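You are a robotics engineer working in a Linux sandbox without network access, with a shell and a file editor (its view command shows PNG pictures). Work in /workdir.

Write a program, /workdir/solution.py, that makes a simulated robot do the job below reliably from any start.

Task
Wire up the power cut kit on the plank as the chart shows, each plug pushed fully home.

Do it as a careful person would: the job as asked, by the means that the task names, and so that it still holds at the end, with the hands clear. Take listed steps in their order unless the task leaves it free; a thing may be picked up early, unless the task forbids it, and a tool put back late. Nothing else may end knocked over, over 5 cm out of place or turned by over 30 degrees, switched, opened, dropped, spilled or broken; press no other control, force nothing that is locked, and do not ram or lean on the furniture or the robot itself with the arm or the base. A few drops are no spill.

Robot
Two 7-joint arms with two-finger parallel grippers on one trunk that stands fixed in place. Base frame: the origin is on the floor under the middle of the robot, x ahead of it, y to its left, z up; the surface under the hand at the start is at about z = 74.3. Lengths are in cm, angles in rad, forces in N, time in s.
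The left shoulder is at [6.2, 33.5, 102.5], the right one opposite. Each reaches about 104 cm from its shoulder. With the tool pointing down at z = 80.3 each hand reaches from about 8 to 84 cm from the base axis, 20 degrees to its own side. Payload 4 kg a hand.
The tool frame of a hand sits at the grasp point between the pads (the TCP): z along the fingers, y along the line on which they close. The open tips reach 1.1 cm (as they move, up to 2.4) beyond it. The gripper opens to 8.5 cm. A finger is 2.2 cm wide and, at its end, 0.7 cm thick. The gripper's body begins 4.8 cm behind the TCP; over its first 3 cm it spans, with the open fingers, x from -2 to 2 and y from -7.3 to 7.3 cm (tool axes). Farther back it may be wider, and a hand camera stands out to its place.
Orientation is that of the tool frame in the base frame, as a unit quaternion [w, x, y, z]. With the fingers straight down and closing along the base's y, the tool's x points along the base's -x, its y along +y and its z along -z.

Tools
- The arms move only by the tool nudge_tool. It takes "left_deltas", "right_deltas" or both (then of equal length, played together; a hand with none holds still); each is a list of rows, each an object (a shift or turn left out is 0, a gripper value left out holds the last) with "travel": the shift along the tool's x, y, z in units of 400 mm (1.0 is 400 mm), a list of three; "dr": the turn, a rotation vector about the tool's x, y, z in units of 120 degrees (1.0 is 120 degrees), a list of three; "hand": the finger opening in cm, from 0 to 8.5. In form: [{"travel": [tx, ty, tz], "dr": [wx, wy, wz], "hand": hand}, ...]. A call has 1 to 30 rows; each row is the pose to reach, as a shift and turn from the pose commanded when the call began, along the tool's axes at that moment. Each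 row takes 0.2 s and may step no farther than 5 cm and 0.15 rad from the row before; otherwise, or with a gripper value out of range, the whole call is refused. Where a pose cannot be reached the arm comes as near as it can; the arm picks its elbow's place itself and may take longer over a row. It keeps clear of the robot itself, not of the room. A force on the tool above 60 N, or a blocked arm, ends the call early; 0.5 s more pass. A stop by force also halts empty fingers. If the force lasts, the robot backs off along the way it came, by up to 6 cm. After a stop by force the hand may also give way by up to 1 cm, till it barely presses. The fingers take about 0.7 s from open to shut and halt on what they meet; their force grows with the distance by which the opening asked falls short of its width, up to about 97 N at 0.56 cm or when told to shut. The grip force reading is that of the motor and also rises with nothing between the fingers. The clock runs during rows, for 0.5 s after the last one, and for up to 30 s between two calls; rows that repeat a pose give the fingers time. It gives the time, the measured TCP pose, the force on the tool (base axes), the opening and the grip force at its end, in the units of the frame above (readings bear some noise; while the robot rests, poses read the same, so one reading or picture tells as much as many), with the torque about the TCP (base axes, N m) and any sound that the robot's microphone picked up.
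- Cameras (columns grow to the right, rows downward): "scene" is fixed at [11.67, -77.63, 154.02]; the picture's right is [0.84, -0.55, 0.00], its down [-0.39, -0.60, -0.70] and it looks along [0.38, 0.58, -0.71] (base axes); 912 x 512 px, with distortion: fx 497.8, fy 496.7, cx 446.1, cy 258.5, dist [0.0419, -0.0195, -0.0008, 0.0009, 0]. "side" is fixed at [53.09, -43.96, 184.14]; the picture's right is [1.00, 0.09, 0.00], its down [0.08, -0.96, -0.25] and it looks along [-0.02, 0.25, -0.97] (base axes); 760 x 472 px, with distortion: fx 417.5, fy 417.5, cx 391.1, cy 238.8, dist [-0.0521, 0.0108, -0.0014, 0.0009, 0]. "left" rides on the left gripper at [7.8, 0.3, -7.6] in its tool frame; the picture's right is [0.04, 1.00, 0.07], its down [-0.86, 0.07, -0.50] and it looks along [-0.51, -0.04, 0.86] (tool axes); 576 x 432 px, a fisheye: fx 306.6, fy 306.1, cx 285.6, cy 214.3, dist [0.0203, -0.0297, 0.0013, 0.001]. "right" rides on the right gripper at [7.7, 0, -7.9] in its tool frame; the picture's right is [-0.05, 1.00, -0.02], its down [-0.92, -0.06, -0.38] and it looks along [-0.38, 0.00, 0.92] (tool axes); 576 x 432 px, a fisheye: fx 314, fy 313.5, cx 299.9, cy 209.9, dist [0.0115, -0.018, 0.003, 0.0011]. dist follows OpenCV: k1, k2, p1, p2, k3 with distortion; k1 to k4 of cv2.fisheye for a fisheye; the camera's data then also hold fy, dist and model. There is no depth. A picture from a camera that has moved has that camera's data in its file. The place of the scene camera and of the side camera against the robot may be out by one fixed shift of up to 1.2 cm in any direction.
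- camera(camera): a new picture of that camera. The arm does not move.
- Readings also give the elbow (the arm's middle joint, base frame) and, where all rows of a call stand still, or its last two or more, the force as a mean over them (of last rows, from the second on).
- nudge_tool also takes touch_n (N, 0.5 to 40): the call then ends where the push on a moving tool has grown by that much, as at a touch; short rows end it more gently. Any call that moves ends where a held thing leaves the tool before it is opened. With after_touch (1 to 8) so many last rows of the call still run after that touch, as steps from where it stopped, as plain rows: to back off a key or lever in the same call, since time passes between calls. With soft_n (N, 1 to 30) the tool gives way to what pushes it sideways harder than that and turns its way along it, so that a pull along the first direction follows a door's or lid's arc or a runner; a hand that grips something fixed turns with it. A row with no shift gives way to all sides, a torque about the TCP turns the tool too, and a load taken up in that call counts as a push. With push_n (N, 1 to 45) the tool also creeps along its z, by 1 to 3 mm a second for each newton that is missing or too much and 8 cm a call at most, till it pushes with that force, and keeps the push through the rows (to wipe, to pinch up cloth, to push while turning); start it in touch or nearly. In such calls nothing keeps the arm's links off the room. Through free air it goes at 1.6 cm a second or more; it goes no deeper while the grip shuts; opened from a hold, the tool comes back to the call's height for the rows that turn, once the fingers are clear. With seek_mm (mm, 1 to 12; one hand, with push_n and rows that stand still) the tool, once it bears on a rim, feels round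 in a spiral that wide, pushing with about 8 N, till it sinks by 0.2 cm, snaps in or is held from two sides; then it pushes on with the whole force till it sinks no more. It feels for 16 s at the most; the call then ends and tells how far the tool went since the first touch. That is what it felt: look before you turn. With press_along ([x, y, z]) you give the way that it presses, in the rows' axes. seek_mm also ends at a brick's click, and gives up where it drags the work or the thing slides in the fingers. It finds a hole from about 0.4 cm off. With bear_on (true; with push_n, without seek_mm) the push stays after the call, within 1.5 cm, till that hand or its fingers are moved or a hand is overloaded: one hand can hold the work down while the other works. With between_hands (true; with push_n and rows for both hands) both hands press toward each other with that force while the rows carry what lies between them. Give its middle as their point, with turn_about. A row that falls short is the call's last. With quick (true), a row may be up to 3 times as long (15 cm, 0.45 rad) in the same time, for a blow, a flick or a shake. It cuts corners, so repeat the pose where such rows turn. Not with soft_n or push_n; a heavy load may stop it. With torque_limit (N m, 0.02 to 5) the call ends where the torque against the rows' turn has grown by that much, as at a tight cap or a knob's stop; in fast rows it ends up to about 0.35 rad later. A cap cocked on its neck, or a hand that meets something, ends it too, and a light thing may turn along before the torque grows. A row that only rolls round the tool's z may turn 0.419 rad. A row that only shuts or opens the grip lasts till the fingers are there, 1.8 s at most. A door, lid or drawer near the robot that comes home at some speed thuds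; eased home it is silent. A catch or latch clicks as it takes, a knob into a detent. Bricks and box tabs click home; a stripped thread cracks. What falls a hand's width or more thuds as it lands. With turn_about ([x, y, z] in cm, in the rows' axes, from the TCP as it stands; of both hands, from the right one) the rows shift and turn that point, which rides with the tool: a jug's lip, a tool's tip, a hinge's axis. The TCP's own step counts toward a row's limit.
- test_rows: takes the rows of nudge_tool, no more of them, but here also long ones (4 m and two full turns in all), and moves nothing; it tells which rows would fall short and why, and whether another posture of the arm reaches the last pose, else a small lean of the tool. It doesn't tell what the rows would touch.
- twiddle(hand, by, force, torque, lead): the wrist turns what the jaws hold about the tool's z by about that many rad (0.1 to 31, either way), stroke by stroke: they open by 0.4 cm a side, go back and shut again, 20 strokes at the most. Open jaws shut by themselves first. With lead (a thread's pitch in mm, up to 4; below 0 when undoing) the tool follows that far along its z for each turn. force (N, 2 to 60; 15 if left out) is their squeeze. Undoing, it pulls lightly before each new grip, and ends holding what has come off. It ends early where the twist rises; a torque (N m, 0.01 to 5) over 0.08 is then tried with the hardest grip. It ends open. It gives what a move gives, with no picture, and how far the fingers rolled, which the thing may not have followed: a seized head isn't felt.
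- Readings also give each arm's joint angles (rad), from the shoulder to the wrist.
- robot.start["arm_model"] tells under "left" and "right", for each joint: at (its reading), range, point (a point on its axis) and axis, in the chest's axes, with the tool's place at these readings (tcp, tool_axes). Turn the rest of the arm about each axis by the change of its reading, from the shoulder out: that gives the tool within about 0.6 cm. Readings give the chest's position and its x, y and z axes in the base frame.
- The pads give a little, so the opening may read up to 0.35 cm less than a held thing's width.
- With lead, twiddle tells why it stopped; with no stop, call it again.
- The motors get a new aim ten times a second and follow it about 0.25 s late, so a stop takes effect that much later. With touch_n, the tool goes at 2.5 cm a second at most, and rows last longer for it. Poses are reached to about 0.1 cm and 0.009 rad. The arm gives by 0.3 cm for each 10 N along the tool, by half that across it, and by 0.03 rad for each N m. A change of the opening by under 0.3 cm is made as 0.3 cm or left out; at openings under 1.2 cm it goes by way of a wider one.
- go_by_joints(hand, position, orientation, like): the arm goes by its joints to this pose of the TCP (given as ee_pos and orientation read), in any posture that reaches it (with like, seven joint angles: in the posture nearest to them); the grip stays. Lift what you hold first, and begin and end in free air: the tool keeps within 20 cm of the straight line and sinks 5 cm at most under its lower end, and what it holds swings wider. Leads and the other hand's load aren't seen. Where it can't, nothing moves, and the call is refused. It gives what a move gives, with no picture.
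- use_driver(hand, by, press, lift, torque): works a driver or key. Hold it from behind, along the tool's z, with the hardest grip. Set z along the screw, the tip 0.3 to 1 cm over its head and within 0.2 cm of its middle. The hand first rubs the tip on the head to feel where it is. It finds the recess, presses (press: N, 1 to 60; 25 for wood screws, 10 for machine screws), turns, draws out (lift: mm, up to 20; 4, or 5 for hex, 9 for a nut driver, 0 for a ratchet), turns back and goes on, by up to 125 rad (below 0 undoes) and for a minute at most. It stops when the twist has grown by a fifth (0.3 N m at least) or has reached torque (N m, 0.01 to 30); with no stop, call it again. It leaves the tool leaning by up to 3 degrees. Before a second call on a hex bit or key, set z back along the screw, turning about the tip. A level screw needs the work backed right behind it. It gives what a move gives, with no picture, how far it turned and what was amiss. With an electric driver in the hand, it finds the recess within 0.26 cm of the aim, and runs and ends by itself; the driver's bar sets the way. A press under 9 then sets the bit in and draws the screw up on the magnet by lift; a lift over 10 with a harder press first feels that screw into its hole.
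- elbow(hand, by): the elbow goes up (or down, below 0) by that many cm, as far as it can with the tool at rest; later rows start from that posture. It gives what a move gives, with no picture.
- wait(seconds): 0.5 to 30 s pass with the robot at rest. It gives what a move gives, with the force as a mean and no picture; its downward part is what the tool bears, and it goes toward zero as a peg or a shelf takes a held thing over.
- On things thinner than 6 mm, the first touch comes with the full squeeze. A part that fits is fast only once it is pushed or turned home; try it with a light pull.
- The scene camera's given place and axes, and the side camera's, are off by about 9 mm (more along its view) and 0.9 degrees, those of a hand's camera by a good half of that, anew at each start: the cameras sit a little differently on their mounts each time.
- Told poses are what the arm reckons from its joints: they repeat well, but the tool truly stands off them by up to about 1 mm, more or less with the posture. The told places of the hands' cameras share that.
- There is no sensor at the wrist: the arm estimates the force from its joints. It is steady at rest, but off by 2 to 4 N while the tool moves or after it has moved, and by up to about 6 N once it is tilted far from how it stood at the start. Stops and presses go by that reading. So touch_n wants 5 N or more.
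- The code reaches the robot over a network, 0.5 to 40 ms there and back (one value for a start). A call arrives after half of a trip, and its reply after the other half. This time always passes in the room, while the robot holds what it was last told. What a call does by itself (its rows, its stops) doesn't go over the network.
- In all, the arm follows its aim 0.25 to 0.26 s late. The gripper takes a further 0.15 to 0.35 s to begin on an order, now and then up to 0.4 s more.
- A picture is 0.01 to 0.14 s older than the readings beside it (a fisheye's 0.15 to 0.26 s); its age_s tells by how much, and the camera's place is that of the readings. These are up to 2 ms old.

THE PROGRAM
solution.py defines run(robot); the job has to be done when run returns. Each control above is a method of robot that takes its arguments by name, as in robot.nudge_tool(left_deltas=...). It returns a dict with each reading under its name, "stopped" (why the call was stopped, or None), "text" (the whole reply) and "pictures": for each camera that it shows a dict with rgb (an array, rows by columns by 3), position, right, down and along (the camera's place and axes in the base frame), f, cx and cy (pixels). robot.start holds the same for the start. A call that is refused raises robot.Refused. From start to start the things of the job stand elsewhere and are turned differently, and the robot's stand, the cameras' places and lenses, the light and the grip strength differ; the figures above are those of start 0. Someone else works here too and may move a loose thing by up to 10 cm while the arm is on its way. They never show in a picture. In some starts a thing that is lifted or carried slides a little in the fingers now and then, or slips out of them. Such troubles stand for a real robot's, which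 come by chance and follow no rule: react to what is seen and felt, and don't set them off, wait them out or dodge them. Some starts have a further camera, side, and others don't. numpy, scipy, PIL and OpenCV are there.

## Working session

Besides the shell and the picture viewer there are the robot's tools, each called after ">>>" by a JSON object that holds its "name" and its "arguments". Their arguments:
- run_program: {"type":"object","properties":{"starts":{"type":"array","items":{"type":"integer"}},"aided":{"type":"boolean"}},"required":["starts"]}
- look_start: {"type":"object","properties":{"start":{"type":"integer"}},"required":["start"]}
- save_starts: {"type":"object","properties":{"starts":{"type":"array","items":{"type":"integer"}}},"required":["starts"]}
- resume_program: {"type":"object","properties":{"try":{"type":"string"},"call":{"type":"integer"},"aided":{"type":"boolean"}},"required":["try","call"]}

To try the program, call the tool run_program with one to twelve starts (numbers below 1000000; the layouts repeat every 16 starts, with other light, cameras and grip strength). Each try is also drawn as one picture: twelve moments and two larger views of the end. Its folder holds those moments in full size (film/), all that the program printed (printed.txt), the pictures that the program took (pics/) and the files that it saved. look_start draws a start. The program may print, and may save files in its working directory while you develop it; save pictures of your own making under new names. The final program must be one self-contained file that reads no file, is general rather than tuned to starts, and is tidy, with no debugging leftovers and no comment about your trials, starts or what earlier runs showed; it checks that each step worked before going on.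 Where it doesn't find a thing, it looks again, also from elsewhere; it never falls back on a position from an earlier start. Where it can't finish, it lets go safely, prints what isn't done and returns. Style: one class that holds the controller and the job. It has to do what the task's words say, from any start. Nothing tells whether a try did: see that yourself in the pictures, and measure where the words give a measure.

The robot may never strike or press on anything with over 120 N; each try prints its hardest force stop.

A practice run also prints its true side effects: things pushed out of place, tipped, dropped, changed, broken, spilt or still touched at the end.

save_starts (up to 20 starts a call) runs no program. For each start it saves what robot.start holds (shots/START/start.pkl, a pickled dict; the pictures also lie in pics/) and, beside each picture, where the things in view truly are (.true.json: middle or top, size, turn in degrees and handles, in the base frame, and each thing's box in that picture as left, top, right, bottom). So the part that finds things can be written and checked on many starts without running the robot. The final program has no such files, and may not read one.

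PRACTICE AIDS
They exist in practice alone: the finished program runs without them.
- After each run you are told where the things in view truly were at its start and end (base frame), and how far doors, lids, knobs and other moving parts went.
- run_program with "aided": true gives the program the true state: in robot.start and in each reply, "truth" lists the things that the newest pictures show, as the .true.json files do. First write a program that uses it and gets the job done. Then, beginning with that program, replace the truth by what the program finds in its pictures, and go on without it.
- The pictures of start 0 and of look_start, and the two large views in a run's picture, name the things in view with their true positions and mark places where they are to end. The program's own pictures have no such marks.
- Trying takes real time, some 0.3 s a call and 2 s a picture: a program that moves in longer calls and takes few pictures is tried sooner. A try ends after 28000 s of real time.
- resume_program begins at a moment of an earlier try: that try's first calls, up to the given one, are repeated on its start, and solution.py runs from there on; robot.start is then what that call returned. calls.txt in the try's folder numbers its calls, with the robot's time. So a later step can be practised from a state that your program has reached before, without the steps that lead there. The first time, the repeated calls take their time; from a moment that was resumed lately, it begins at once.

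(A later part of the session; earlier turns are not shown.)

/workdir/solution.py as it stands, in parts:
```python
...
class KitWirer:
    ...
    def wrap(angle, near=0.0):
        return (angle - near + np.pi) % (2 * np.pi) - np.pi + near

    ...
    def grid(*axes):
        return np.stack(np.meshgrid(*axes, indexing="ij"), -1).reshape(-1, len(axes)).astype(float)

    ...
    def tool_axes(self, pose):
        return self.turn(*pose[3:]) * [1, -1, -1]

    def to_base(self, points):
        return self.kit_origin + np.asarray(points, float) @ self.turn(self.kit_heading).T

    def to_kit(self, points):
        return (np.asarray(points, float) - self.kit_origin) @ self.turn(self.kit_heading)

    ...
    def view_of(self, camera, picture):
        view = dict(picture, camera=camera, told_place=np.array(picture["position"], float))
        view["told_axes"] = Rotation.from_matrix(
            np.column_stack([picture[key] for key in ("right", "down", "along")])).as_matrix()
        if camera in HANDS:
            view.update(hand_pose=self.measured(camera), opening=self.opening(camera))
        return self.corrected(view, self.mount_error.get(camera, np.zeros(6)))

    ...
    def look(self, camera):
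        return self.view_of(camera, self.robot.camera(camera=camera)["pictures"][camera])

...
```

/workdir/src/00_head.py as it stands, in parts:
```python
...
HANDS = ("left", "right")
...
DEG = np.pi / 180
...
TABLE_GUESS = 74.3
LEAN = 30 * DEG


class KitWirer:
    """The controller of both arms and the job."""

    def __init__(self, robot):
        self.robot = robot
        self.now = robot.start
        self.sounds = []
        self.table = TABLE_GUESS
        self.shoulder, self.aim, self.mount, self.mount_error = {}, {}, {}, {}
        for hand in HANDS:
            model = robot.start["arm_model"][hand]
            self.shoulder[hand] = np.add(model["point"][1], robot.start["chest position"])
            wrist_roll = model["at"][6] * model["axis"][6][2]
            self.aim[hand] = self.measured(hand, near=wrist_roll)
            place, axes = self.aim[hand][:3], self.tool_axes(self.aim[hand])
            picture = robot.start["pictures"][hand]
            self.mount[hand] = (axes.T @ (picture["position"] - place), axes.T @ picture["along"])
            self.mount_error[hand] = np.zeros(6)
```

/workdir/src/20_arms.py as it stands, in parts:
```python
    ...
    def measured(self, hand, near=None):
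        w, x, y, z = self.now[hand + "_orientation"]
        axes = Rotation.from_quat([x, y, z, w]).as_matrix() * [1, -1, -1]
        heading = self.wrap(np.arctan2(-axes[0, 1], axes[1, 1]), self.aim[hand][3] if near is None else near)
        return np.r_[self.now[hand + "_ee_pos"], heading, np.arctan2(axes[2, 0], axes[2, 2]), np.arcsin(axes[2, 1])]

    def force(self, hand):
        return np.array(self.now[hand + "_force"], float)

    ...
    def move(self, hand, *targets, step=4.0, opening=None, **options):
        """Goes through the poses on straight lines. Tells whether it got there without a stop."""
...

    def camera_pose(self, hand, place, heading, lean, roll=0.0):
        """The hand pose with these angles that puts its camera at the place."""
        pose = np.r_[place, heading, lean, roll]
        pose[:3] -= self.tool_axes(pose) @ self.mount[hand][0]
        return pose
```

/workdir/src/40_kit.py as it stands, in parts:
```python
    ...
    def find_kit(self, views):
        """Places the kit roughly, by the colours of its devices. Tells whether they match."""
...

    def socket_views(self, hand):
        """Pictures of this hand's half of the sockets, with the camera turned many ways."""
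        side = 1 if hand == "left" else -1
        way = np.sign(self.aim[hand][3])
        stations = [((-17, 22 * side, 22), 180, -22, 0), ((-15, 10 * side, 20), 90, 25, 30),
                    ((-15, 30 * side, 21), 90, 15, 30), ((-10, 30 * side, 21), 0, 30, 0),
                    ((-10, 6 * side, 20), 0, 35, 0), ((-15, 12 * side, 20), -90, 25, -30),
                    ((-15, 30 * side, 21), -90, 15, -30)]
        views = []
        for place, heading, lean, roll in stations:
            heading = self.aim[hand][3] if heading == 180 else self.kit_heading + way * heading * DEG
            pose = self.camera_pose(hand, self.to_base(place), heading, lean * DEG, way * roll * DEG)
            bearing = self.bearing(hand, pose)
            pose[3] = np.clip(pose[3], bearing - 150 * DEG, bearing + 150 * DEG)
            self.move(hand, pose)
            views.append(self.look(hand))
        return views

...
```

View /workdir/v/a.png

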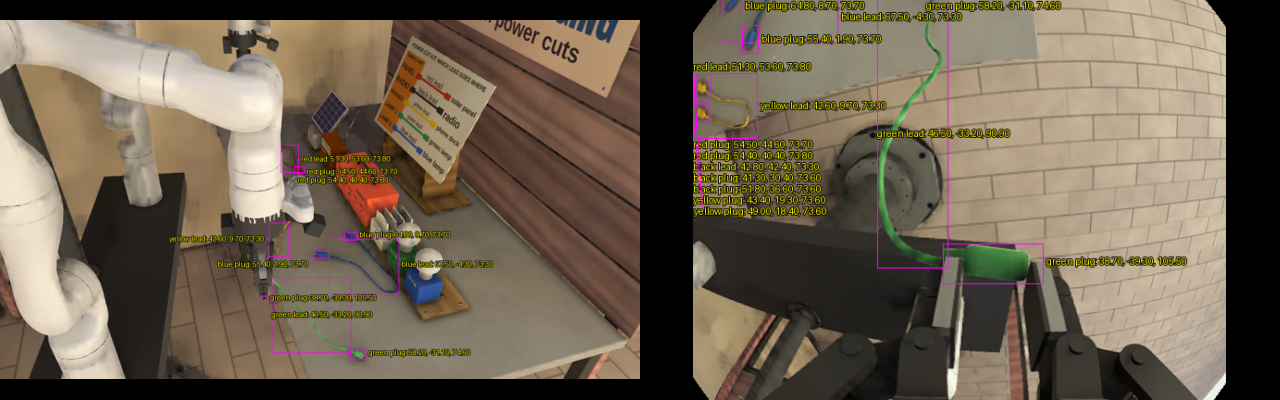

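View /workdir/v/b.png

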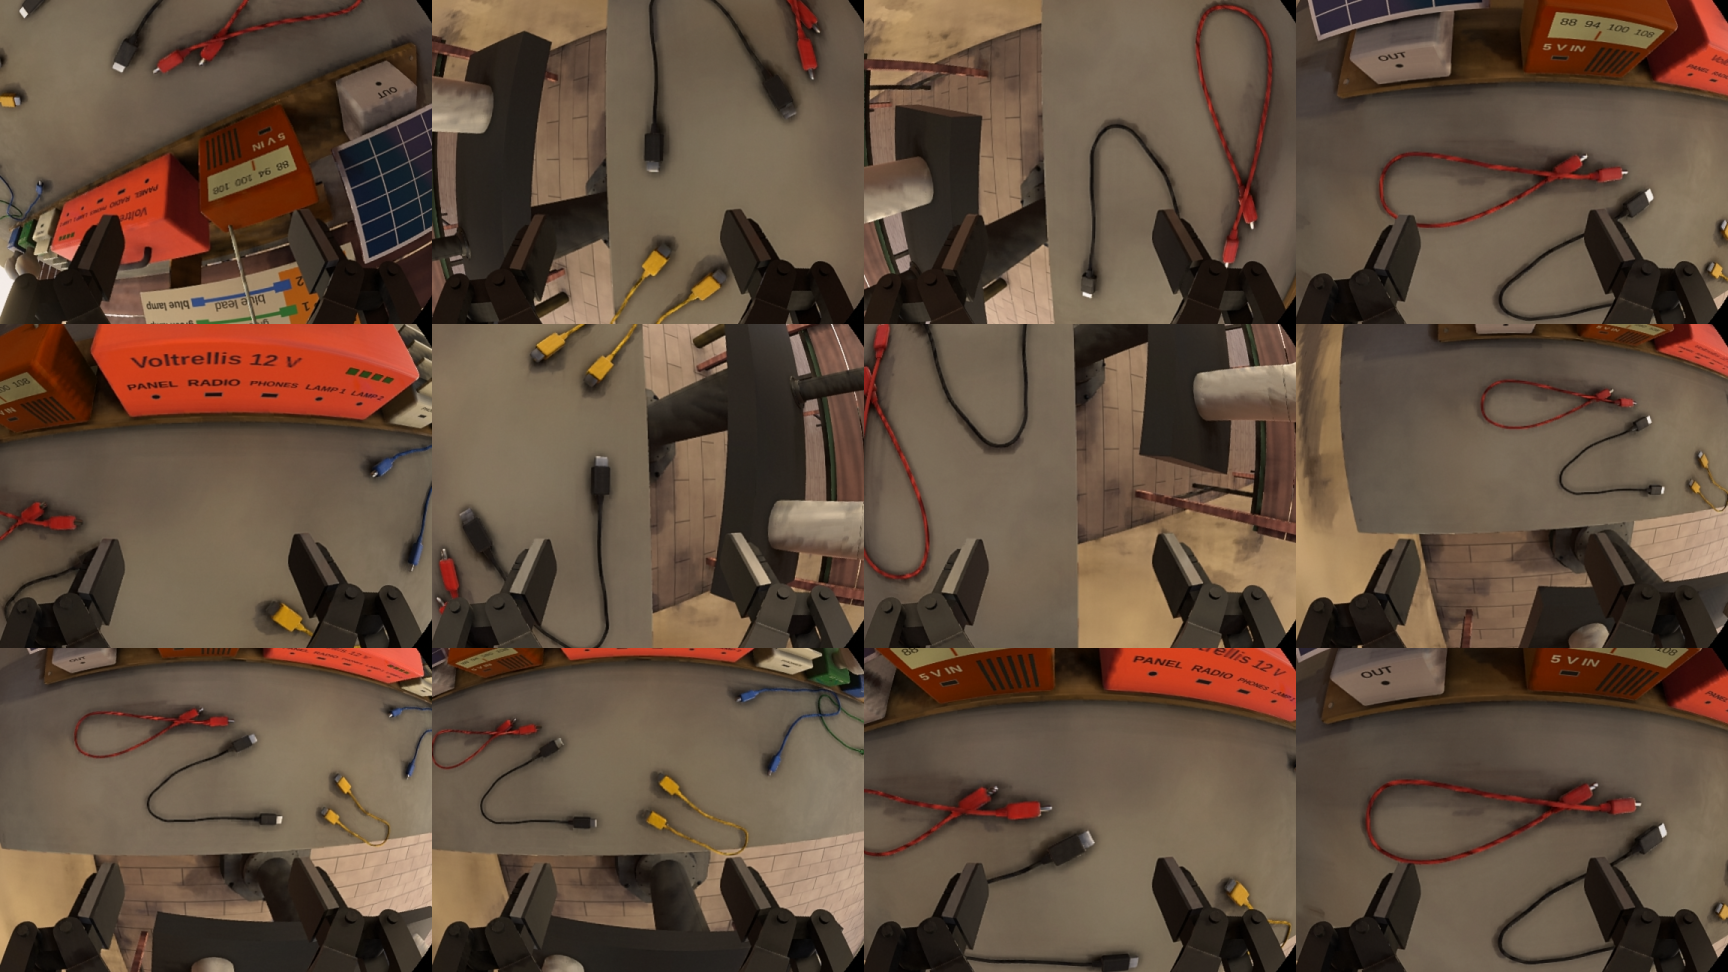

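```bash
cd /workdir; python3 - <<'E'
s=open('src/20_arms.py').read()
i=s.index("    def camera_pose")
s=s[:i]+'''    def chain(self, hand, joints):
        """The tool's place and axes at these joint angles, and how each joint moves it."""
        model = self.robot.start["arm_model"][hand]
        axes, shift, points, ways = np.eye(3), np.array(self.now["chest position"], float), [], []
        for point, axis, angle in zip(np.array(model["point"]), np.array(model["axis"]), joints - model["at"]):
            points.append(axes @ point + shift)
            ways.append(axes @ axis)
            turn = cv2.Rodrigues(axis * angle)[0]
            shift, axes = shift + axes @ (point - turn @ point), axes @ turn
        place = axes @ model["tcp"] + shift
        rates = np.hstack([np.cross(ways, place - points) / 30, ways]).T
        return place, axes @ np.transpose(model["tool_axes"]), rates

    def posture(self, hand, pose):
        """Joint angles with the elbow up that reach the pose with room to spare, or None."""
        model, axes = self.robot.start["arm_model"][hand], self.tool_axes(pose)
        wrist = pose[:3] - WRIST_LENGTH * axes[:, 2]
        if not WRIST_REACH[0] < np.linalg.norm(wrist - self.shoulder[hand]) < WRIST_REACH[1]:
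            return None
        bearing = self.bearing(hand, wrist)
        joints = np.array([model["axis"][0][2] * bearing, 0.7, 0, 1.5, 0, 0.9,
                           model["axis"][6][2] * (pose[3] - bearing)])
        for count in range(24):
            place, turned, rates = self.chain(hand, joints)
            miss = np.r_[(pose[:3] - place) / 30, cv2.Rodrigues(axes @ turned.T)[0].ravel()]
            pull = -joints * [0, 0, 0.5, 0, 0.15, 0, 0] * (count < 18)
            change = pull + rates.T @ np.linalg.solve(rates @ rates.T + 1e-3 * np.eye(6), miss - rates @ pull)
            joints = joints + change / max(1.0, np.abs(change).max() / 0.4)
        low, high = np.transpose(model["range"])
        spare = min((joints - low).min(), (high - joints).min())
        return joints if np.linalg.norm(miss) < 0.01 and spare > 0.08 else None

    def unwound(self, hand, pose):
        """The pose with its heading in the turn that the wrist can make."""
        pose = np.array(pose, float)
        pose[3] = self.wrap(pose[3], self.bearing(hand, pose[:3] - WRIST_LENGTH * self.tool_axes(pose)[:, 2]))
        return pose

    def straighten(self, hand, pose):
        """Takes the empty hand to the pose by its joints, into the posture with the elbow up."""
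        joints = self.posture(hand, pose)
        if joints is None:
            return False
        x, y, z, w = Rotation.from_matrix(self.tool_axes(pose)).as_quat()
        try:
            self.call("go_by_joints", hand=hand, position=pose[:3].tolist(), orientation=[w, x, y, z], like=joints.tolist())
        except self.robot.Refused:
            return False
        self.aim[hand] = self.unwound(hand, self.measured(hand)) if self.now["stopped"] else pose.copy()
        return not self.now["stopped"]

    def contorted(self, hand):
        joints = self.posture(hand, self.aim[hand])
        return joints is None or np.abs(joints - self.now[hand + "_joint angles"]).max() > 1.0

    def rest_pose(self, hand):
        x, y = self.shoulder[hand][:2]
        return np.array([x + 34, y + 8 * np.sign(y), self.table + 34, 0, 0, 0])

    def park(self, hand):
        pose = self.rest_pose(hand)
        if np.abs(self.aim[hand] - pose).max() < 2 and abs(self.aim[hand][3]) < 0.1:
            return
        self.move(hand, *self.over_the_top(hand, pose))
        if self.contorted(hand):
            self.straighten(hand, pose)

    def over_the_top(self, hand, pose):
        """A way for the empty hand to the pose, above the leads."""
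        way = [self.aim[hand].copy(), np.array(pose, float)]
        way = [np.r_[end[:2], self.table + TRAVEL_HEIGHT, end[3:]] for end in way if end[2] < self.table + TRAVEL_HEIGHT - 1]
        return way + [pose]

    def travel(self, hand, pose, opening=None):
        """Takes the empty hand to the pose, with the other hand out of its way."""
        self.park(HANDS[hand == "left"])
        for _ in range(2):
            if self.move(hand, *self.over_the_top(hand, pose), step=4.8, opening=opening):
                if self.contorted(hand):
                    self.call("elbow", hand=hand, by=30)
                return True
            self.park(hand)
        return False

    def looking_at(self, hand, place, target, heading):
        """The hand pose that shows the target to its camera at the place; all in the kit frame."""
        way = np.subtract(target, place) @ self.turn(heading)
        lean = np.arcsin(way[0] / np.linalg.norm(way)) + SIGHT_LINE
        pose = np.r_[self.to_base(place), self.kit_heading + heading, lean, np.arctan2(way[1], -way[2])]
        pose[:3] -= self.tool_axes(pose) @ self.mount[hand]
        return pose

    def look_from(self, hand, place, target, heading=0.0):
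        """A list with the picture taken from there, empty if the hand cannot get there."""
        pose = self.looking_at(hand, place, target, heading)
        if self.posture(hand, pose) is None or not self.travel(hand, pose, opening=8.5):
            return []
        return [self.look(hand)]

'''
open('src/20_arms.py','w').write(s)
s=open('src/00_head.py').read()
s=s.replace('''(axes.T @ (picture["position"] - place), axes.T @ picture["along"])''','''axes.T @ (picture["position"] - place)''')
s=s.replace("LEAN = 30 * DEG\n","LEAN = 30 * DEG\nWRIST_LENGTH = 31.0\nWRIST_REACH = (27.0, 72.0)\nTRAVEL_HEIGHT = 12.0\nSIGHT_LINE = 12 * DEG\n")
open('src/00_head.py','w').write(s)
s=open('src/40_kit.py').read()
i=s.index("    def socket_views")
s=s[:i]+'''    def socket_views(self, hand):
        """Pictures of this hand's half of the sockets, with the camera turned many ways."""
        side, views = 1 if hand == "left" else -1, []
        for distance, along, heading in ((16, 30, 120), (16, 8, 80), (9, 2, 0), (9, 17, 0), (9, 33, 0),
                                         (16, 31, -70), (16, 12, -130)):
            views += self.look_from(hand, (-distance, side * along, 22), (-2, side * along, 4), side * heading * DEG)
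        return views

'''
open('src/40_kit.py','w').write(s)
E
cat > src/collect.py <<'E'
import pickle, time
np.set_printoptions(precision=2,suppress=True,linewidth=200)
def run(robot):
    t0=time.time()
    k=KitWirer(robot); D={'truth':robot.start['truth']}
    cl=k.call
    def call(c,**kw):
        r=cl(c,**kw); h=kw.get('hand') or ('left' if 'left_deltas' in kw else 'right')
        print(c,h,k.measured(h),k.force(h),np.array(k.now[h+'_joint angles']),k.now[h+'_elbow'][2],k.now['clock'],{a:b for a,b in k.now.items() if not a.startswith(('left','right','chest','text','pict','truth','clock','stopped ')) and b})
        return r
    k.call=call
    D['start']=[k.view_of(c,p) for c,p in robot.start['pictures'].items()]
    k.find_kit(D['start']); D['kit']=(k.kit_origin,k.kit_heading); D['robot']={a:b for a,b in robot.start.items()}
    for h in HANDS: k.straighten(h,k.rest_pose(h))
    D['cal']=[];D['survey']=[];D['close']=[];D['touch']=[]
    for h,side,cols in (('left',1,('red','black')),('right',-1,('yellow','green','blue'))):
        D['cal']+=k.socket_views(h)
        for u in (4,22,40):
            D['survey']+=k.look_from(h,(-14,u*side,35),(-15,u*side,0))
        for t in D['truth']:
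            if t['name'].endswith('plug') and t['name'].split()[0] in cols:
                c=np.array(t['centre']); vs=[]
                for du in (-7,7):
                    q=k.to_kit(c); p=np.array([min(q[0],-5),q[1]+du,21.5])
                    vs+=k.look_from(h,p,q+[0,du,0])
                D['close'].append((t,vs))
        pts=np.array([c for t in D['truth'] for c in t.get('corners',[])+[t['centre']]])
        for us in ((36,40,44,48),(0,4,8,12)):
            C=k.to_base(k.grid([-6,-9],side*np.array(us),[4.8])); c=C[np.linalg.norm(C[:,None,:2]-pts[:,:2],axis=2).min(1).argmax()]
            p=np.r_[c,k.kit_heading,LEAN,0]
            if not k.travel(h,p,opening=1.3): continue
            k.move(h,p-[0,0,4,0,0,0],step=.4,touch_n=6); a=k.measured(h)
            k.move(h,k.aim[h]-[0,0,.25,0,0,0]); D['touch'].append((h,a,k.measured(h),k.force(h)))
    pickle.dump(D,open('data.pkl','wb'))
    print(' '*1500); print(len(D['cal']),len(D['survey']),[len(v) for t,v in D['close']],[(t[1][2].item(),t[2][2].item()) for t in D['touch']],round(time.time()-t0))
E
cat src/[0-4]*.py src/collect.py > solution.py
```

```text
(no output)
```

>>> {"name": "run_program", "arguments": {"starts": [0,17,2,19,4,21,6,23], "aided": true}}

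```text
start 0: the program ran to its end; ended at 181 s after 107 calls; force stops 0; side effects: none; picture: runs/007_start0/film.png
truly, at the start (base frame, cm): red lead middle [59.0, 4.6, 74.6]; red plug middle [58.2, -6.4, 74.9], turned -161.0 degrees; red plug middle [60.3, -8.2, 74.9], turned -178.0 degrees; black lead middle [53.1, 20.3, 74.6]; black plug middle [43.0, 12.8, 74.8], turned 119.0 degrees; black plug middle [54.5, 12.3, 74.8], turned 163.0 degrees; yellow lead middle [43.9, -7.4, 74.6]; yellow plug middle [47.3, 3.5, 74.8], turned -25.0 degrees; yellow plug middle [47.4, -0.3, 74.8], turned -13.0 degrees; green lead middle [52.8, -50.4, 74.6]; green plug middle [42.1, -54.4, 74.9], turned 125.0 degrees; green plug middle [46.1, -60.6, 74.9], turned 123.0 degrees; blue lead middle [43.9, -18.3, 74.6]; blue plug middle [48.3, -6.3, 74.9], turned -31.0 degrees; blue plug middle [53.9, -10.2, 74.9], turned -73.0 degrees
truly, at the end (base frame, cm): red lead middle [59.0, 4.6, 74.6]; red plug middle [58.2, -6.4, 74.9], turned -161.0 degrees; red plug middle [60.3, -8.2, 74.9], turned -178.0 degrees; black lead middle [53.1, 20.3, 74.6]; black plug middle [43.0, 12.8, 74.8], turned 119.0 degrees; black plug middle [54.5, 12.3, 74.8], turned 163.0 degrees; yellow lead middle [43.9, -7.4, 74.6]; yellow plug middle [47.3, 3.5, 74.8], turned -25.0 degrees; yellow plug middle [47.4, -0.3, 74.8], turned -13.0 degrees; green lead middle [52.8, -50.4, 74.6]; green plug middle [42.1, -54.4, 74.9], turned 125.0 degrees; green plug middle [46.0, -60.7, 74.9], turned 123.0 degrees; blue lead middle [43.9, -18.3, 74.6]; blue plug middle [48.3, -6.3, 74.9], turned -31.0 degrees; blue plug middle [53.9, -10.2, 74.9], turned -73.0 degrees; wiring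 chart middle [91.7, -10.1, 92.7], turned -103.0 degrees
ed': "stopped in row 8 (right hand): the force on the tool changed by as much as was asked; the commanded pose now lies on the row's line, as far along as the tool got"}
nudge_tool right [ 53.11 -56.25  77.17  -0.15   0.53  -0.  ] [-1.2  0.4  4.9] [-0.94  0.81 -0.5   2.08 -0.58 -0.2   1.12] 131.6 175.1 {}
nudge_tool right [ 57.84 -24.4   79.07  -0.15   0.52   0.  ] [ 1.2  0.7 -1.4] [ 0.42  0.69  0.19  2.09 -0.78 -0.14  0.35] 134.99 178.1 {}
nudge_tool right [ 57.83 -24.38  76.93  -0.15   0.52   0.  ] [ 2.2 -0.9 -0.5] [ 0.36  0.74  0.11  2.09 -0.74 -0.21  0.32] 133.59 180.1 {'stopped': "stopped in row 7 (right hand): the force on the tool changed by as much as was asked; the commanded pose now lies on the row's line, as far along as the tool got"}
nudge_tool right [ 57.85 -24.36  76.92  -0.15   0.52   0.  ] [ 1.  -1.1  3.5] [ 0.36  0.74  0.1   2.09 -0.74 -0.22  0.32] 133.59 180.9 {}
                                                                                                                                                                                                                                                                                                                                                                                                                                                                                                                                                                                                                                                                                                                                                                                                                                                                                                                                                                                                                                                                                                                                                                                                                                                                                                                                                                                                                                                                                                        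                                                    
12 6 [2, 2, 2, 2, 2, 2, 2, 2, 2, 2] [(76.98, 76.98), (76.97, 76.97), (77.2, 77.17), (76.93, 76.92)] 133

start 17: the program ran to its end; ended at 149 s after 106 calls; force stops 0; side effects: none; picture: runs/007_start17/film.png
truly, at the start (base frame, cm): red lead middle [51.2, 53.5, 73.8]; red plug middle [54.4, 44.6, 73.7], turned -139.0 degrees; red plug middle [54.7, 40.4, 73.8], turned -161.0 degrees; black lead middle [42.8, 42.4, 73.3]; black plug middle [41.3, 30.4, 73.6], turned -173.0 degrees; black plug middle [51.8, 36.6, 73.6], turned -144.0 degrees; yellow lead middle [42.6, 9.7, 73.3]; yellow plug middle [43.4, 19.3, 73.6], turned -24.0 degrees; yellow plug middle [49.0, 18.4, 73.6], turned -32.0 degrees; green lead middle [67.9, -14.7, 73.3]; green plug middle [65.4, -21.8, 73.7], turned -149.0 degrees; green plug middle [72.1, -28.8, 73.7], turned -173.0 degrees; blue lead middle [68.0, -3.9, 73.5]; blue plug middle [56.3, 0.9, 73.7], turned 86.0 degrees; blue plug middle [64.9, 8.7, 73.7], turned 39.0 degrees
truly, at the end (base frame, cm): red lead middle [51.2, 53.5, 73.8]; red plug middle [54.4, 44.6, 73.7], turned -139.0 degrees; red plug middle [54.7, 40.4, 73.8], turned -161.0 degrees; black lead middle [42.8, 42.4, 73.3]; black plug middle [41.3, 30.4, 73.6], turned -173.0 degrees; black plug middle [51.8, 36.6, 73.6], turned -144.0 degrees; yellow lead middle [42.6, 9.7, 73.3]; yellow plug middle [43.4, 19.3, 73.6], turned -24.0 degrees; yellow plug middle [49.0, 18.4, 73.6], turned -32.0 degrees; green lead middle [67.9, -14.7, 73.3]; green plug middle [65.4, -21.8, 73.7], turned -149.0 degrees; green plug middle [72.1, -28.8, 73.7], turned -173.0 degrees; blue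 lead middle [68.0, -3.9, 73.5]; blue plug middle [56.3, 0.9, 73.7], turned 86.0 degrees; blue plug middle [64.9, 8.7, 73.7], turned 39.0 degrees; wiring chart middle [93.4, 37.7, 93.1], turned -77.0 degrees
31 140.9 {'stopped': "stopped in row 10 (right hand): the force on the tool changed by as much as was asked; the commanded pose now lies on the row's line, as far along as the tool got"}
nudge_tool right [ 69.2  -20.2   75.76   0.19   0.53  -0.  ] [ 0.7 -0.8  2.3] [ 0.22  0.88  0.03  1.71 -0.45  0.02  0.43] 129.31 141.6 {}
nudge_tool right [61.06 23.1  79.04  0.18  0.52 -0.  ] [-0.8  0.4 -0.9] [ 1.18  1.21  0.7   0.9  -0.39  0.76 -0.6 ] 117.0 145.3 {}
nudge_tool right [61.12 23.03 75.77  0.18  0.52 -0.  ] [-0.2  0.7  0.9] [ 1.18  1.26  0.71  0.91 -0.43  0.72 -0.59] 114.92 147.8 {'stopped': "stopped in row 10 (right hand): the force on the tool changed by as much as was asked; the commanded pose now lies on the row's line, as far along as the tool got"}
nudge_tool right [61.13 23.05 75.77  0.18  0.52 -0.  ] [-0.8  0.2  2.9] [ 1.18  1.26  0.71  0.91 -0.43  0.71 -0.59] 114.91 148.6 {}
                                                                                                                                                                                                                                                                                                                                                                                                                                                                                                                                                                                                                                                                                                                                                                                                                                                                                                                                                                                                                                                                                                                                                                                                                                                                                                                                                 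                                                                                                                                                                                                           
12 6 [2, 2, 1, 2, 2, 2, 2, 2, 2, 2] [(75.73, 75.72), (75.71, 75.7), (75.76, 75.76), (75.77, 75.77)] 115

start 2: the program ran to its end; ended at 185 s after 120 calls; force stops 0; side effects: none; picture: runs/007_start2/film.png
truly, at the start (base frame, cm): red lead middle [59.1, 5.4, 73.6]; red plug middle [53.0, -5.7, 73.9], turned 152.0 degrees; red plug middle [60.8, -6.8, 73.9], turned -169.0 degrees; black lead middle [54.9, 13.5, 73.5]; black plug middle [47.7, 6.8, 73.8], turned 145.0 degrees; black plug middle [50.3, 4.3, 73.8], turned 147.0 degrees; yellow lead middle [58.5, -27.0, 73.5]; yellow plug middle [54.3, -17.8, 73.8], turned 12.0 degrees; yellow plug middle [58.6, -16.9, 73.8], turned 12.0 degrees; green lead middle [40.4, -28.8, 73.6]; green plug middle [35.0, -42.2, 73.9], turned 157.0 degrees; green plug middle [47.5, -36.9, 73.9], turned 172.0 degrees; blue lead middle [53.4, -40.8, 73.5]; blue plug middle [50.7, -29.0, 73.9], turned 5.0 degrees; blue plug middle [53.5, -27.4, 73.9], turned 1.0 degrees
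truly, at the end (base frame, cm): red lead middle [59.1, 5.4, 73.6]; red plug middle [53.0, -5.7, 73.9], turned 152.0 degrees; red plug middle [60.8, -6.8, 73.9], turned -169.0 degrees; black lead middle [54.9, 13.5, 73.5]; black plug middle [47.7, 6.8, 73.8], turned 145.0 degrees; black plug middle [50.3, 4.3, 73.8], turned 147.0 degrees; yellow lead middle [58.5, -27.0, 73.5]; yellow plug middle [54.3, -17.8, 73.8], turned 12.0 degrees; yellow plug middle [58.6, -16.9, 73.8], turned 12.0 degrees; green lead middle [40.4, -28.8, 73.6]; green plug middle [35.0, -42.2, 73.9], turned 157.0 degrees; green plug middle [47.5, -36.9, 73.9], turned 172.0 degrees; blue lead middle [53.4, -40.8, 73.5]; blue plug middle [50.7, -29.0, 73.9], turned 5.0 degrees; blue plug middle [53.5, -27.4, 73.9], turned 1.0 degrees; wiring chart middle [92.2, -35.8, 93.4], turned -111.0 degrees
ine, as far along as the tool got"}
nudge_tool right [ 52.73 -62.79  75.91  -0.23   0.53  -0.  ] [-3.9 -1.8  8.8] [-0.52  0.8   0.25  2.    1.21 -0.41 -0.87] 131.7 175.5 {}
nudge_tool right [ 64.35 -15.93  79.01  -0.25   0.53  -0.  ] [-1.6 -2.   2.7] [ 1.05  1.05  1.03  1.76  1.89 -0.5  -2.83] 122.91 180.2 {}
elbow right [ 64.35 -15.93  79.03  -0.25   0.53  -0.  ] [-2.2 -0.7  2.6] [ 0.95  0.95  0.84  1.76  2.14 -0.34 -3.  ] 126.51 181.6 {}
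nudge_tool right [ 64.31 -15.89  75.88  -0.25   0.53  -0.  ] [-1.7 -0.6  4.2] [ 0.97  1.04  0.87  1.76  1.9  -0.36 -2.82] 123.3 184.0 {'stopped': "stopped in row 10 (right hand): the force on the tool changed by as much as was asked; the commanded pose now lies on the row's line, as far along as the tool got"}
nudge_tool right [ 64.32 -15.89  75.88  -0.25   0.53   0.  ] [-2.6  0.4  7.1] [ 0.97  1.04  0.86  1.76  1.9  -0.35 -2.81] 123.41 184.7 {}
                                                                                                                                                                                                                                                                                                                                                                                                                                                                                                                                                                                                                                                                                                                                                                                                                                                                                                                                                                                                                                                                                                                                                                                                                                                                                                                                                                                                                                                                                                                                                            
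12 6 [2, 2, 2, 2, 2, 2, 0, 2, 2, 2] [(75.96, 75.95), (75.92, 75.92), (75.92, 75.91), (75.88, 75.88)] 134

start 19: the program ran to its end; ended at 201 s after 118 calls; force stops 0; side effects: kit blue lead is still touched; picture: runs/007_start19/film.png
truly, at the start (base frame, cm): red lead middle [62.3, 30.0, 75.0]; red plug middle [58.8, 18.8, 75.4], turned 166.0 degrees; red plug middle [69.7, 18.1, 75.4], turned -154.0 degrees; black lead middle [56.1, 10.3, 75.0]; black plug middle [56.1, -0.7, 75.3], turned -157.0 degrees; black plug middle [64.2, 3.6, 75.3], turned -164.0 degrees; yellow lead middle [48.9, -13.7, 75.2]; yellow plug middle [40.8, -9.1, 75.3], turned 33.0 degrees; yellow plug middle [44.8, -3.1, 75.3], turned 32.0 degrees; green lead middle [49.7, -23.0, 75.2]; green plug middle [50.1, -29.8, 75.4], turned 165.0 degrees; green plug middle [42.9, -35.0, 75.4], turned 167.0 degrees; blue lead middle [63.1, -19.9, 75.0]; blue plug middle [61.8, -6.5, 75.4], turned -4.0 degrees; blue plug middle [63.1, -8.0, 75.4], turned 2.0 degrees
truly, at the end (base frame, cm): red lead middle [62.3, 30.0, 75.0]; red plug middle [58.8, 18.8, 75.4], turned 166.0 degrees; red plug middle [69.7, 18.1, 75.4], turned -154.0 degrees; black lead middle [56.1, 10.3, 75.0]; black plug middle [56.1, -0.7, 75.3], turned -157.0 degrees; black plug middle [64.2, 3.6, 75.3], turned -164.0 degrees; yellow lead middle [48.9, -13.7, 75.2]; yellow plug middle [40.8, -9.1, 75.3], turned 33.0 degrees; yellow plug middle [44.8, -3.1, 75.3], turned 32.0 degrees; green lead middle [49.7, -23.0, 75.2]; green plug middle [50.1, -29.8, 75.4], turned 165.0 degrees; green plug middle [42.9, -35.0, 75.4], turned 167.0 degrees; blue lead middle [63.1, -19.9, 75.0];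 blue plug middle [61.8, -6.5, 75.4], turned -4.0 degrees; blue plug middle [63.1, -8.0, 75.6], turned 1.0 degrees; wiring chart middle [94.7, -22.0, 95.7], turned -94.0 degrees
pped': "stopped in row 6 (right hand): the force on the tool changed by as much as was asked; the commanded pose now lies on the row's line, as far along as the tool got"}
nudge_tool right [ 57.83 -52.82  77.47  -0.13   0.52  -0.  ] [-0.7  2.4  4.8] [-0.58  0.76 -0.17  1.99  0.54 -0.11 -0.2 ] 133.09 195.4 {}
nudge_tool right [ 63.17 -13.11  79.06  -0.14   0.53  -0.  ] [0.1 0.3 2. ] [ 0.73  0.81  0.39  1.78  0.25  0.16 -0.9 ] 131.2 198.5 {}
nudge_tool right [ 63.22 -13.1   77.66  -0.14   0.53  -0.  ] [-0.8  1.8  4.2] [ 0.74  0.84  0.39  1.78  0.24  0.13 -0.9 ] 130.19 200.3 {'stopped': "stopped in row 6 (right hand): the force on the tool changed by as much as was asked; the commanded pose now lies on the row's line, as far along as the tool got"}
nudge_tool right [ 63.19 -13.1   77.61  -0.14   0.53  -0.  ] [-1.3  0.8  7.9] [ 0.74  0.85  0.39  1.78  0.24  0.13 -0.9 ] 130.19 201.0 {}
                                                                                                                                                                                                                                                                                                                                                                                                                                                                                                                                                                                                                                                                                                                                                                                                                                                                                                                                                                                                                                                                                                                                                                                                                                                                                                                                                                                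                                                                                                                                                                            
12 6 [2, 2, 2, 2, 2, 2, 2, 2, 2, 2] [(77.42, 77.41), (77.44, 77.44), (77.48, 77.47), (77.66, 77.61)] 144

start 4: the program ran to its end; ended at 201 s after 134 calls; force stops 0; side effects: none; picture: runs/007_start4/film.png
truly, at the start (base frame, cm): red lead middle [55.7, 25.4, 73.7]; red plug middle [54.9, 13.0, 74.0], turned -173.0 degrees; red plug middle [59.3, 13.5, 74.0], turned -173.0 degrees; black lead middle [50.0, 25.0, 73.7]; black plug middle [44.3, 16.6, 73.8], turned 153.0 degrees; black plug middle [48.1, 15.0, 73.8], turned 163.0 degrees; yellow lead middle [58.3, -15.2, 73.7]; yellow plug middle [60.5, -8.5, 73.9], turned 25.0 degrees; yellow plug middle [57.6, -4.2, 73.8], turned -10.0 degrees; green lead middle [56.9, -38.4, 74.1]; green plug middle [49.3, -42.3, 74.3], turned 131.0 degrees; green plug middle [52.5, -50.5, 74.0], turned 175.0 degrees; blue lead middle [59.8, -31.4, 73.7]; blue plug middle [51.7, -22.4, 74.0], turned 71.0 degrees; blue plug middle [64.1, -17.7, 74.0], turned -17.0 degrees
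truly, at the end (base frame, cm): red lead middle [55.7, 25.4, 73.7]; red plug middle [54.9, 13.0, 74.0], turned -173.0 degrees; red plug middle [59.3, 13.5, 74.0], turned -173.0 degrees; black lead middle [50.0, 25.0, 73.7]; black plug middle [44.3, 16.6, 73.8], turned 153.0 degrees; black plug middle [48.1, 15.0, 73.8], turned 163.0 degrees; yellow lead middle [58.3, -15.2, 73.7]; yellow plug middle [60.5, -8.5, 73.9], turned 25.0 degrees; yellow plug middle [57.6, -4.2, 73.8], turned -10.0 degrees; green lead middle [56.9, -38.4, 74.1]; green plug middle [49.3, -42.3, 74.3], turned 131.0 degrees; green plug middle [52.5, -50.5, 74.0], turned 175.0 degrees; blue lead middle [59.8, -31.4, 73.7]; blue plug middle [51.7, -22.4, 74.0], turned 71.0 degrees; blue plug middle [64.1, -17.7, 74.0], turned -17.0 degrees; wiring chart middle [96.2, -6.1, 94.3], turned -88.0 degrees
se now lies on the row's line, as far along as the tool got"}
nudge_tool right [ 66.7  -51.16  76.09   0.04   0.52  -0.  ] [-1.8  0.8  8.4] [-0.34  0.87  0.09  1.71  1.84 -0.28 -1.5 ] 129.52 193.0 {}
nudge_tool right [64.98 -3.21 78.96  0.04  0.53  0.  ] [-1.  -1.2  2.6] [ 1.1   1.04  0.91  1.6   2.01 -0.48 -2.84] 123.2 196.7 {}
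elbow right [64.99 -3.23 79.    0.04  0.53  0.  ] [-1.2  0.4  2.6] [ 1.    0.96  0.71  1.59  2.3  -0.35 -3.03] 126.1 198.1 {}
nudge_tool right [64.98 -3.25 76.09  0.04  0.53  0.  ] [-0.9  0.1  3.7] [ 1.05  1.06  0.81  1.6   2.01 -0.39 -2.83] 122.5 200.5 {'stopped': "stopped in row 9 (right hand): the force on the tool changed by as much as was asked; the commanded pose now lies on the row's line, as far along as the tool got"}
nudge_tool right [64.98 -3.23 76.09  0.04  0.53  0.  ] [-2.1 -0.8  7.4] [ 1.05  1.06  0.81  1.6   2.   -0.39 -2.82] 122.61 201.2 {}
                                                                                                                                                                                                                                                                                                                                                                                                                                                                                                                                                                                                                                                                                                                                                                                                                                                                                                                                                                                                                                                                                                                                                                                                                                                                                                                                                                                                                                                                                                                                                            
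13 6 [2, 2, 2, 2, 2, 2, 2, 2, 2, 2] [(75.97, 75.97), (75.97, 75.96), (76.09, 76.09), (76.09, 76.09)] 142

start 21: the program ran to its end; ended at 189 s after 119 calls; force stops 0; side effects: none; picture: runs/007_start21/film.png
truly, at the start (base frame, cm): red lead middle [57.5, 29.2, 74.7]; red plug middle [65.0, 17.4, 74.8], turned -161.0 degrees; red plug middle [65.9, 24.5, 74.8], turned -155.0 degrees; black lead middle [52.0, 33.6, 74.5]; black plug middle [46.1, 27.9, 74.7], turned 133.0 degrees; black plug middle [47.2, 23.5, 74.7], turned 143.0 degrees; yellow lead middle [53.7, 4.2, 74.5]; yellow plug middle [46.7, 11.1, 74.7], turned 17.0 degrees; yellow plug middle [56.1, 16.0, 74.7], turned -4.0 degrees; green lead middle [52.8, -33.3, 74.6]; green plug middle [48.4, -45.9, 74.8], turned 179.0 degrees; green plug middle [62.4, -42.0, 74.8], turned -153.0 degrees; blue lead middle [54.7, -25.6, 74.6]; blue plug middle [52.4, -13.1, 74.8], turned -4.0 degrees; blue plug middle [58.9, -12.8, 74.8], turned -17.0 degrees
truly, at the end (base frame, cm): red lead middle [57.5, 29.2, 74.7]; red plug middle [65.0, 17.4, 74.8], turned -161.0 degrees; red plug middle [65.9, 24.5, 74.8], turned -155.0 degrees; black lead middle [52.0, 33.6, 74.5]; black plug middle [46.1, 27.9, 74.7], turned 133.0 degrees; black plug middle [47.2, 23.5, 74.7], turned 143.0 degrees; yellow lead middle [53.7, 4.2, 74.5]; yellow plug middle [46.7, 11.1, 74.7], turned 17.0 degrees; yellow plug middle [56.1, 16.0, 74.7], turned -4.0 degrees; green lead middle [52.8, -33.3, 74.6]; green plug middle [48.4, -45.9, 74.8], turned 179.0 degrees; green plug middle [62.4, -42.0, 74.8], turned -153.0 degrees; blue lead middle [54.7, -25.6, 74.6]; blue plug middle [52.4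, -13.1, 74.8], turned -4.0 degrees; blue plug middle [58.9, -12.8, 74.8], turned -17.0 degrees; wiring chart middle [98.7, 10.6, 95.6], turned -83.0 degrees
7] 131.8 182.4 {'stopped': "stopped in row 9 (right hand): the force on the tool changed by as much as was asked; the commanded pose now lies on the row's line, as far along as the tool got"}
nudge_tool right [ 65.6  -33.68  76.89   0.05   0.53   0.  ] [ 0.1 -0.2  1.6] [-0.03  0.8   0.    1.88  0.54 -0.08 -0.47] 131.82 183.1 {}
nudge_tool right [64.4  -5.76 79.06  0.05  0.52  0.  ] [ 0.   0.3 -1.3] [ 0.67  0.84  0.2   1.65  0.5   0.23 -0.99] 130.51 186.5 {}
nudge_tool right [64.34 -5.7  76.86  0.05  0.52  0.  ] [-1.3  0.2 -1.6] [ 0.69  0.88  0.23  1.66  0.49  0.18 -1.01] 129.09 188.7 {'stopped': "stopped in row 8 (right hand): the force on the tool changed by as much as was asked; the commanded pose now lies on the row's line, as far along as the tool got"}
nudge_tool right [64.42 -5.8  76.87  0.05  0.52  0.  ] [0.5 1.3 1.2] [ 0.69  0.88  0.23  1.66  0.49  0.18 -1.01] 129.1 189.4 {}
                                                                                                                                                                                                                                                                                                                                                                                                                                                                                                                                                                                                                                                                                                                                                                                                                                                                                                                                                                                                                                                                                                                                                                                                                                                                                                                                                                                                  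                                                                                                                                                          
12 6 [2, 2, 2, 2, 2, 2, 2, 2, 2, 2] [(76.9, 76.9), (76.92, 76.92), (76.89, 76.89), (76.86, 76.87)] 135

start 6: the program ran to its end; ended at 174 s after 117 calls; force stops 0; side effects: none; picture: runs/007_start6/film.png
truly, at the start (base frame, cm): red lead middle [50.9, 41.0, 75.1]; red plug middle [56.7, 27.6, 75.4], turned -149.0 degrees; red plug middle [61.8, 37.7, 75.4], turned -146.0 degrees; black lead middle [47.5, 38.7, 75.1]; black plug middle [44.7, 28.8, 75.2], turned -170.0 degrees; black plug middle [53.7, 29.3, 75.6], turned -145.0 degrees; yellow lead middle [48.1, 12.5, 75.0]; yellow plug middle [53.8, 19.9, 75.2], turned -8.0 degrees; yellow plug middle [58.2, 14.6, 75.2], turned -74.0 degrees; green lead middle [54.8, -21.1, 75.1]; green plug middle [57.6, -32.6, 75.4], turned -171.0 degrees; green plug middle [56.0, -31.9, 75.4], turned -176.0 degrees; blue lead middle [63.7, -15.1, 75.0]; blue plug middle [54.0, -5.7, 75.4], turned 24.0 degrees; blue plug middle [64.8, -2.1, 75.4], turned 62.0 degrees
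truly, at the end (base frame, cm): red lead middle [50.9, 41.0, 75.1]; red plug middle [56.7, 27.6, 75.4], turned -149.0 degrees; red plug middle [61.8, 37.7, 75.4], turned -146.0 degrees; black lead middle [47.5, 38.7, 75.1]; black plug middle [44.7, 28.8, 75.2], turned -170.0 degrees; black plug middle [53.7, 29.3, 75.6], turned -145.0 degrees; yellow lead middle [48.1, 12.5, 75.0]; yellow plug middle [53.8, 19.9, 75.2], turned -8.0 degrees; yellow plug middle [58.2, 14.6, 75.2], turned -74.0 degrees; green lead middle [54.8, -21.1, 75.1]; green plug middle [57.6, -32.6, 75.4], turned -171.0 degrees; green plug middle [56.0, -31.9, 75.4], turned -176.0 degrees; blue lead middle [63.7, -15.1, 75.0]; blue plug middle [54.0, -5.7, 75.4], turned 24.0 degrees; blue plug middle [64.8, -2.1, 75.4], turned 62.0 degrees; wiring chart middle [97.3, 11.8, 93.9], turned -91.0 degrees
31.7 166.8 {'stopped': "stopped in row 6 (right hand): the force on the tool changed by as much as was asked; the commanded pose now lies on the row's line, as far along as the tool got"}
nudge_tool right [ 65.82 -40.16  77.38   0.02   0.53  -0.  ] [-0.2 -1.6  5.4] [-0.26  0.81 -0.13  1.85  0.48 -0.03 -0.26] 131.69 167.5 {}
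nudge_tool right [64.32  7.91 79.14  0.02  0.53 -0.  ] [ 1.5 -2.1  0.4] [ 0.87  0.98  0.22  1.29  0.35  0.51 -1.03] 125.79 171.2 {}
nudge_tool right [64.36  7.92 77.38  0.02  0.52 -0.  ] [-0.7 -0.3  2.2] [ 0.87  1.01  0.23  1.3   0.35  0.48 -1.05] 124.78 173.0 {'stopped': "stopped in row 7 (right hand): the force on the tool changed by as much as was asked; the commanded pose now lies on the row's line, as far along as the tool got"}
nudge_tool right [64.42  7.92 77.36  0.02  0.53 -0.  ] [-2.4 -1.8  7. ] [ 0.87  1.01  0.23  1.3   0.35  0.48 -1.05] 124.72 173.7 {}
                                                                                                                                                                                                                                                                                                                                                                                                                                                                                                                                                                                                                                                                                                                                                                                                                                                                                                                                                                                                                                                                                                                                                                                                                                                                                                                                                                                                                                                                                                                                                            
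12 6 [2, 2, 2, 2, 2, 2, 2, 2, 2, 2] [(77.5, 77.5), (77.55, 77.55), (77.38, 77.38), (77.38, 77.36)] 129

start 23: the program ran to its end; ended at 145 s after 106 calls; force stops 0; side effects: none; picture: runs/007_start23/film.png
truly, at the start (base frame, cm): red lead middle [58.0, 41.7, 75.2]; red plug middle [53.4, 36.9, 75.6], turned 173.0 degrees; red plug middle [56.3, 27.5, 75.6], turned -153.0 degrees; black lead middle [35.5, 41.7, 75.0]; black plug middle [40.1, 31.9, 75.4], turned -122.0 degrees; black plug middle [44.8, 37.9, 75.4], turned -138.0 degrees; yellow lead middle [46.1, 4.5, 75.4]; yellow plug middle [41.0, 13.0, 75.4], turned 22.0 degrees; yellow plug middle [45.4, 14.8, 75.4], turned 12.0 degrees; green lead middle [54.4, -17.3, 75.2]; green plug middle [49.0, -29.1, 75.6], turned 139.0 degrees; green plug middle [55.6, -26.0, 75.6], turned 130.0 degrees; blue lead middle [50.7, 4.3, 75.2]; blue plug middle [49.3, 17.5, 75.6], turned 5.0 degrees; blue plug middle [54.1, 16.5, 75.6], turned -11.0 degrees
truly, at the end (base frame, cm): red lead middle [58.0, 41.7, 75.2]; red plug middle [53.4, 36.9, 75.6], turned 173.0 degrees; red plug middle [56.3, 27.5, 75.6], turned -153.0 degrees; black lead middle [35.5, 41.7, 75.0]; black plug middle [40.1, 31.9, 75.4], turned -122.0 degrees; black plug middle [44.8, 37.9, 75.4], turned -138.0 degrees; yellow lead middle [46.1, 4.5, 75.4]; yellow plug middle [41.0, 13.0, 75.4], turned 22.0 degrees; yellow plug middle [45.4, 14.8, 75.4], turned 12.0 degrees; green lead middle [54.4, -17.3, 75.2]; green plug middle [49.0, -29.1, 75.6], turned 139.0 degrees; green plug middle [55.6, -26.0, 75.6], turned 130.0 degrees; blue lead middle [50.7, 4.3, 75.2]; blue plug middle [49.3, 17.5, 75.6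], turned 5.0 degrees; blue plug middle [54.1, 16.5, 75.6], turned -11.0 degrees; wiring chart middle [94.5, 10.1, 94.3], turned -76.0 degrees
02  0.01] 131.28 138.4 {'stopped': "stopped in row 6 (right hand): the force on the tool changed by as much as was asked; the commanded pose now lies on the row's line, as far along as the tool got"}
nudge_tool right [ 68.01 -31.42  77.59   0.11   0.52   0.  ] [0.1 1.2 4.2] [-0.07  0.82 -0.1   1.79  0.13  0.02  0.01] 131.28 139.2 {}
nudge_tool right [63.93  4.46 79.1   0.11  0.52  0.  ] [0.4 2.1 0.1] [ 0.9   0.93  0.36  1.45  0.03  0.35 -0.65] 127.4 142.2 {}
nudge_tool right [63.97  4.39 77.58  0.11  0.52  0.  ] [0.2 1.4 2.2] [ 0.89  0.96  0.36  1.45  0.02  0.33 -0.65] 126.48 143.9 {'stopped': "stopped in row 6 (right hand): the force on the tool changed by as much as was asked; the commanded pose now lies on the row's line, as far along as the tool got"}
nudge_tool right [63.98  4.41 77.58  0.11  0.52  0.  ] [-0.4  1.1  4.9] [ 0.89  0.96  0.36  1.46  0.02  0.32 -0.65] 126.4 144.6 {}
                                                                                                                                                                                                                                                                                                                                                                                                                                                                                                                                                                                                                                                                                                                                                                                                                                                                                                                                                                                                                                                                                                                                                                                                                                                                                                                                                                                                                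                                                                                                                                            
12 6 [2, 2, 1, 2, 2, 2, 2, 2, 2, 2] [(77.59, 77.58), (77.6, 77.6), (77.6, 77.59), (77.58, 77.58)] 109
```

```bash
cd /workdir; for d in runs/*; do echo $d $(grep -c ^elbow $d/printed.txt) $(grep -c ^go_by $d/printed.txt); done
```

```text
runs/002_start0 0 0
runs/003_start0 0 0
runs/004_start0 0 0
runs/006_start0 0 0
runs/006_start1 0 0
runs/007_start0 13 3
runs/007_start17 16 2
runs/007_start19 23 4
runs/007_start2 32 3
runs/007_start21 24 4
runs/007_start23 16 2
runs/007_start4 40 3
runs/007_start6 22 3
```

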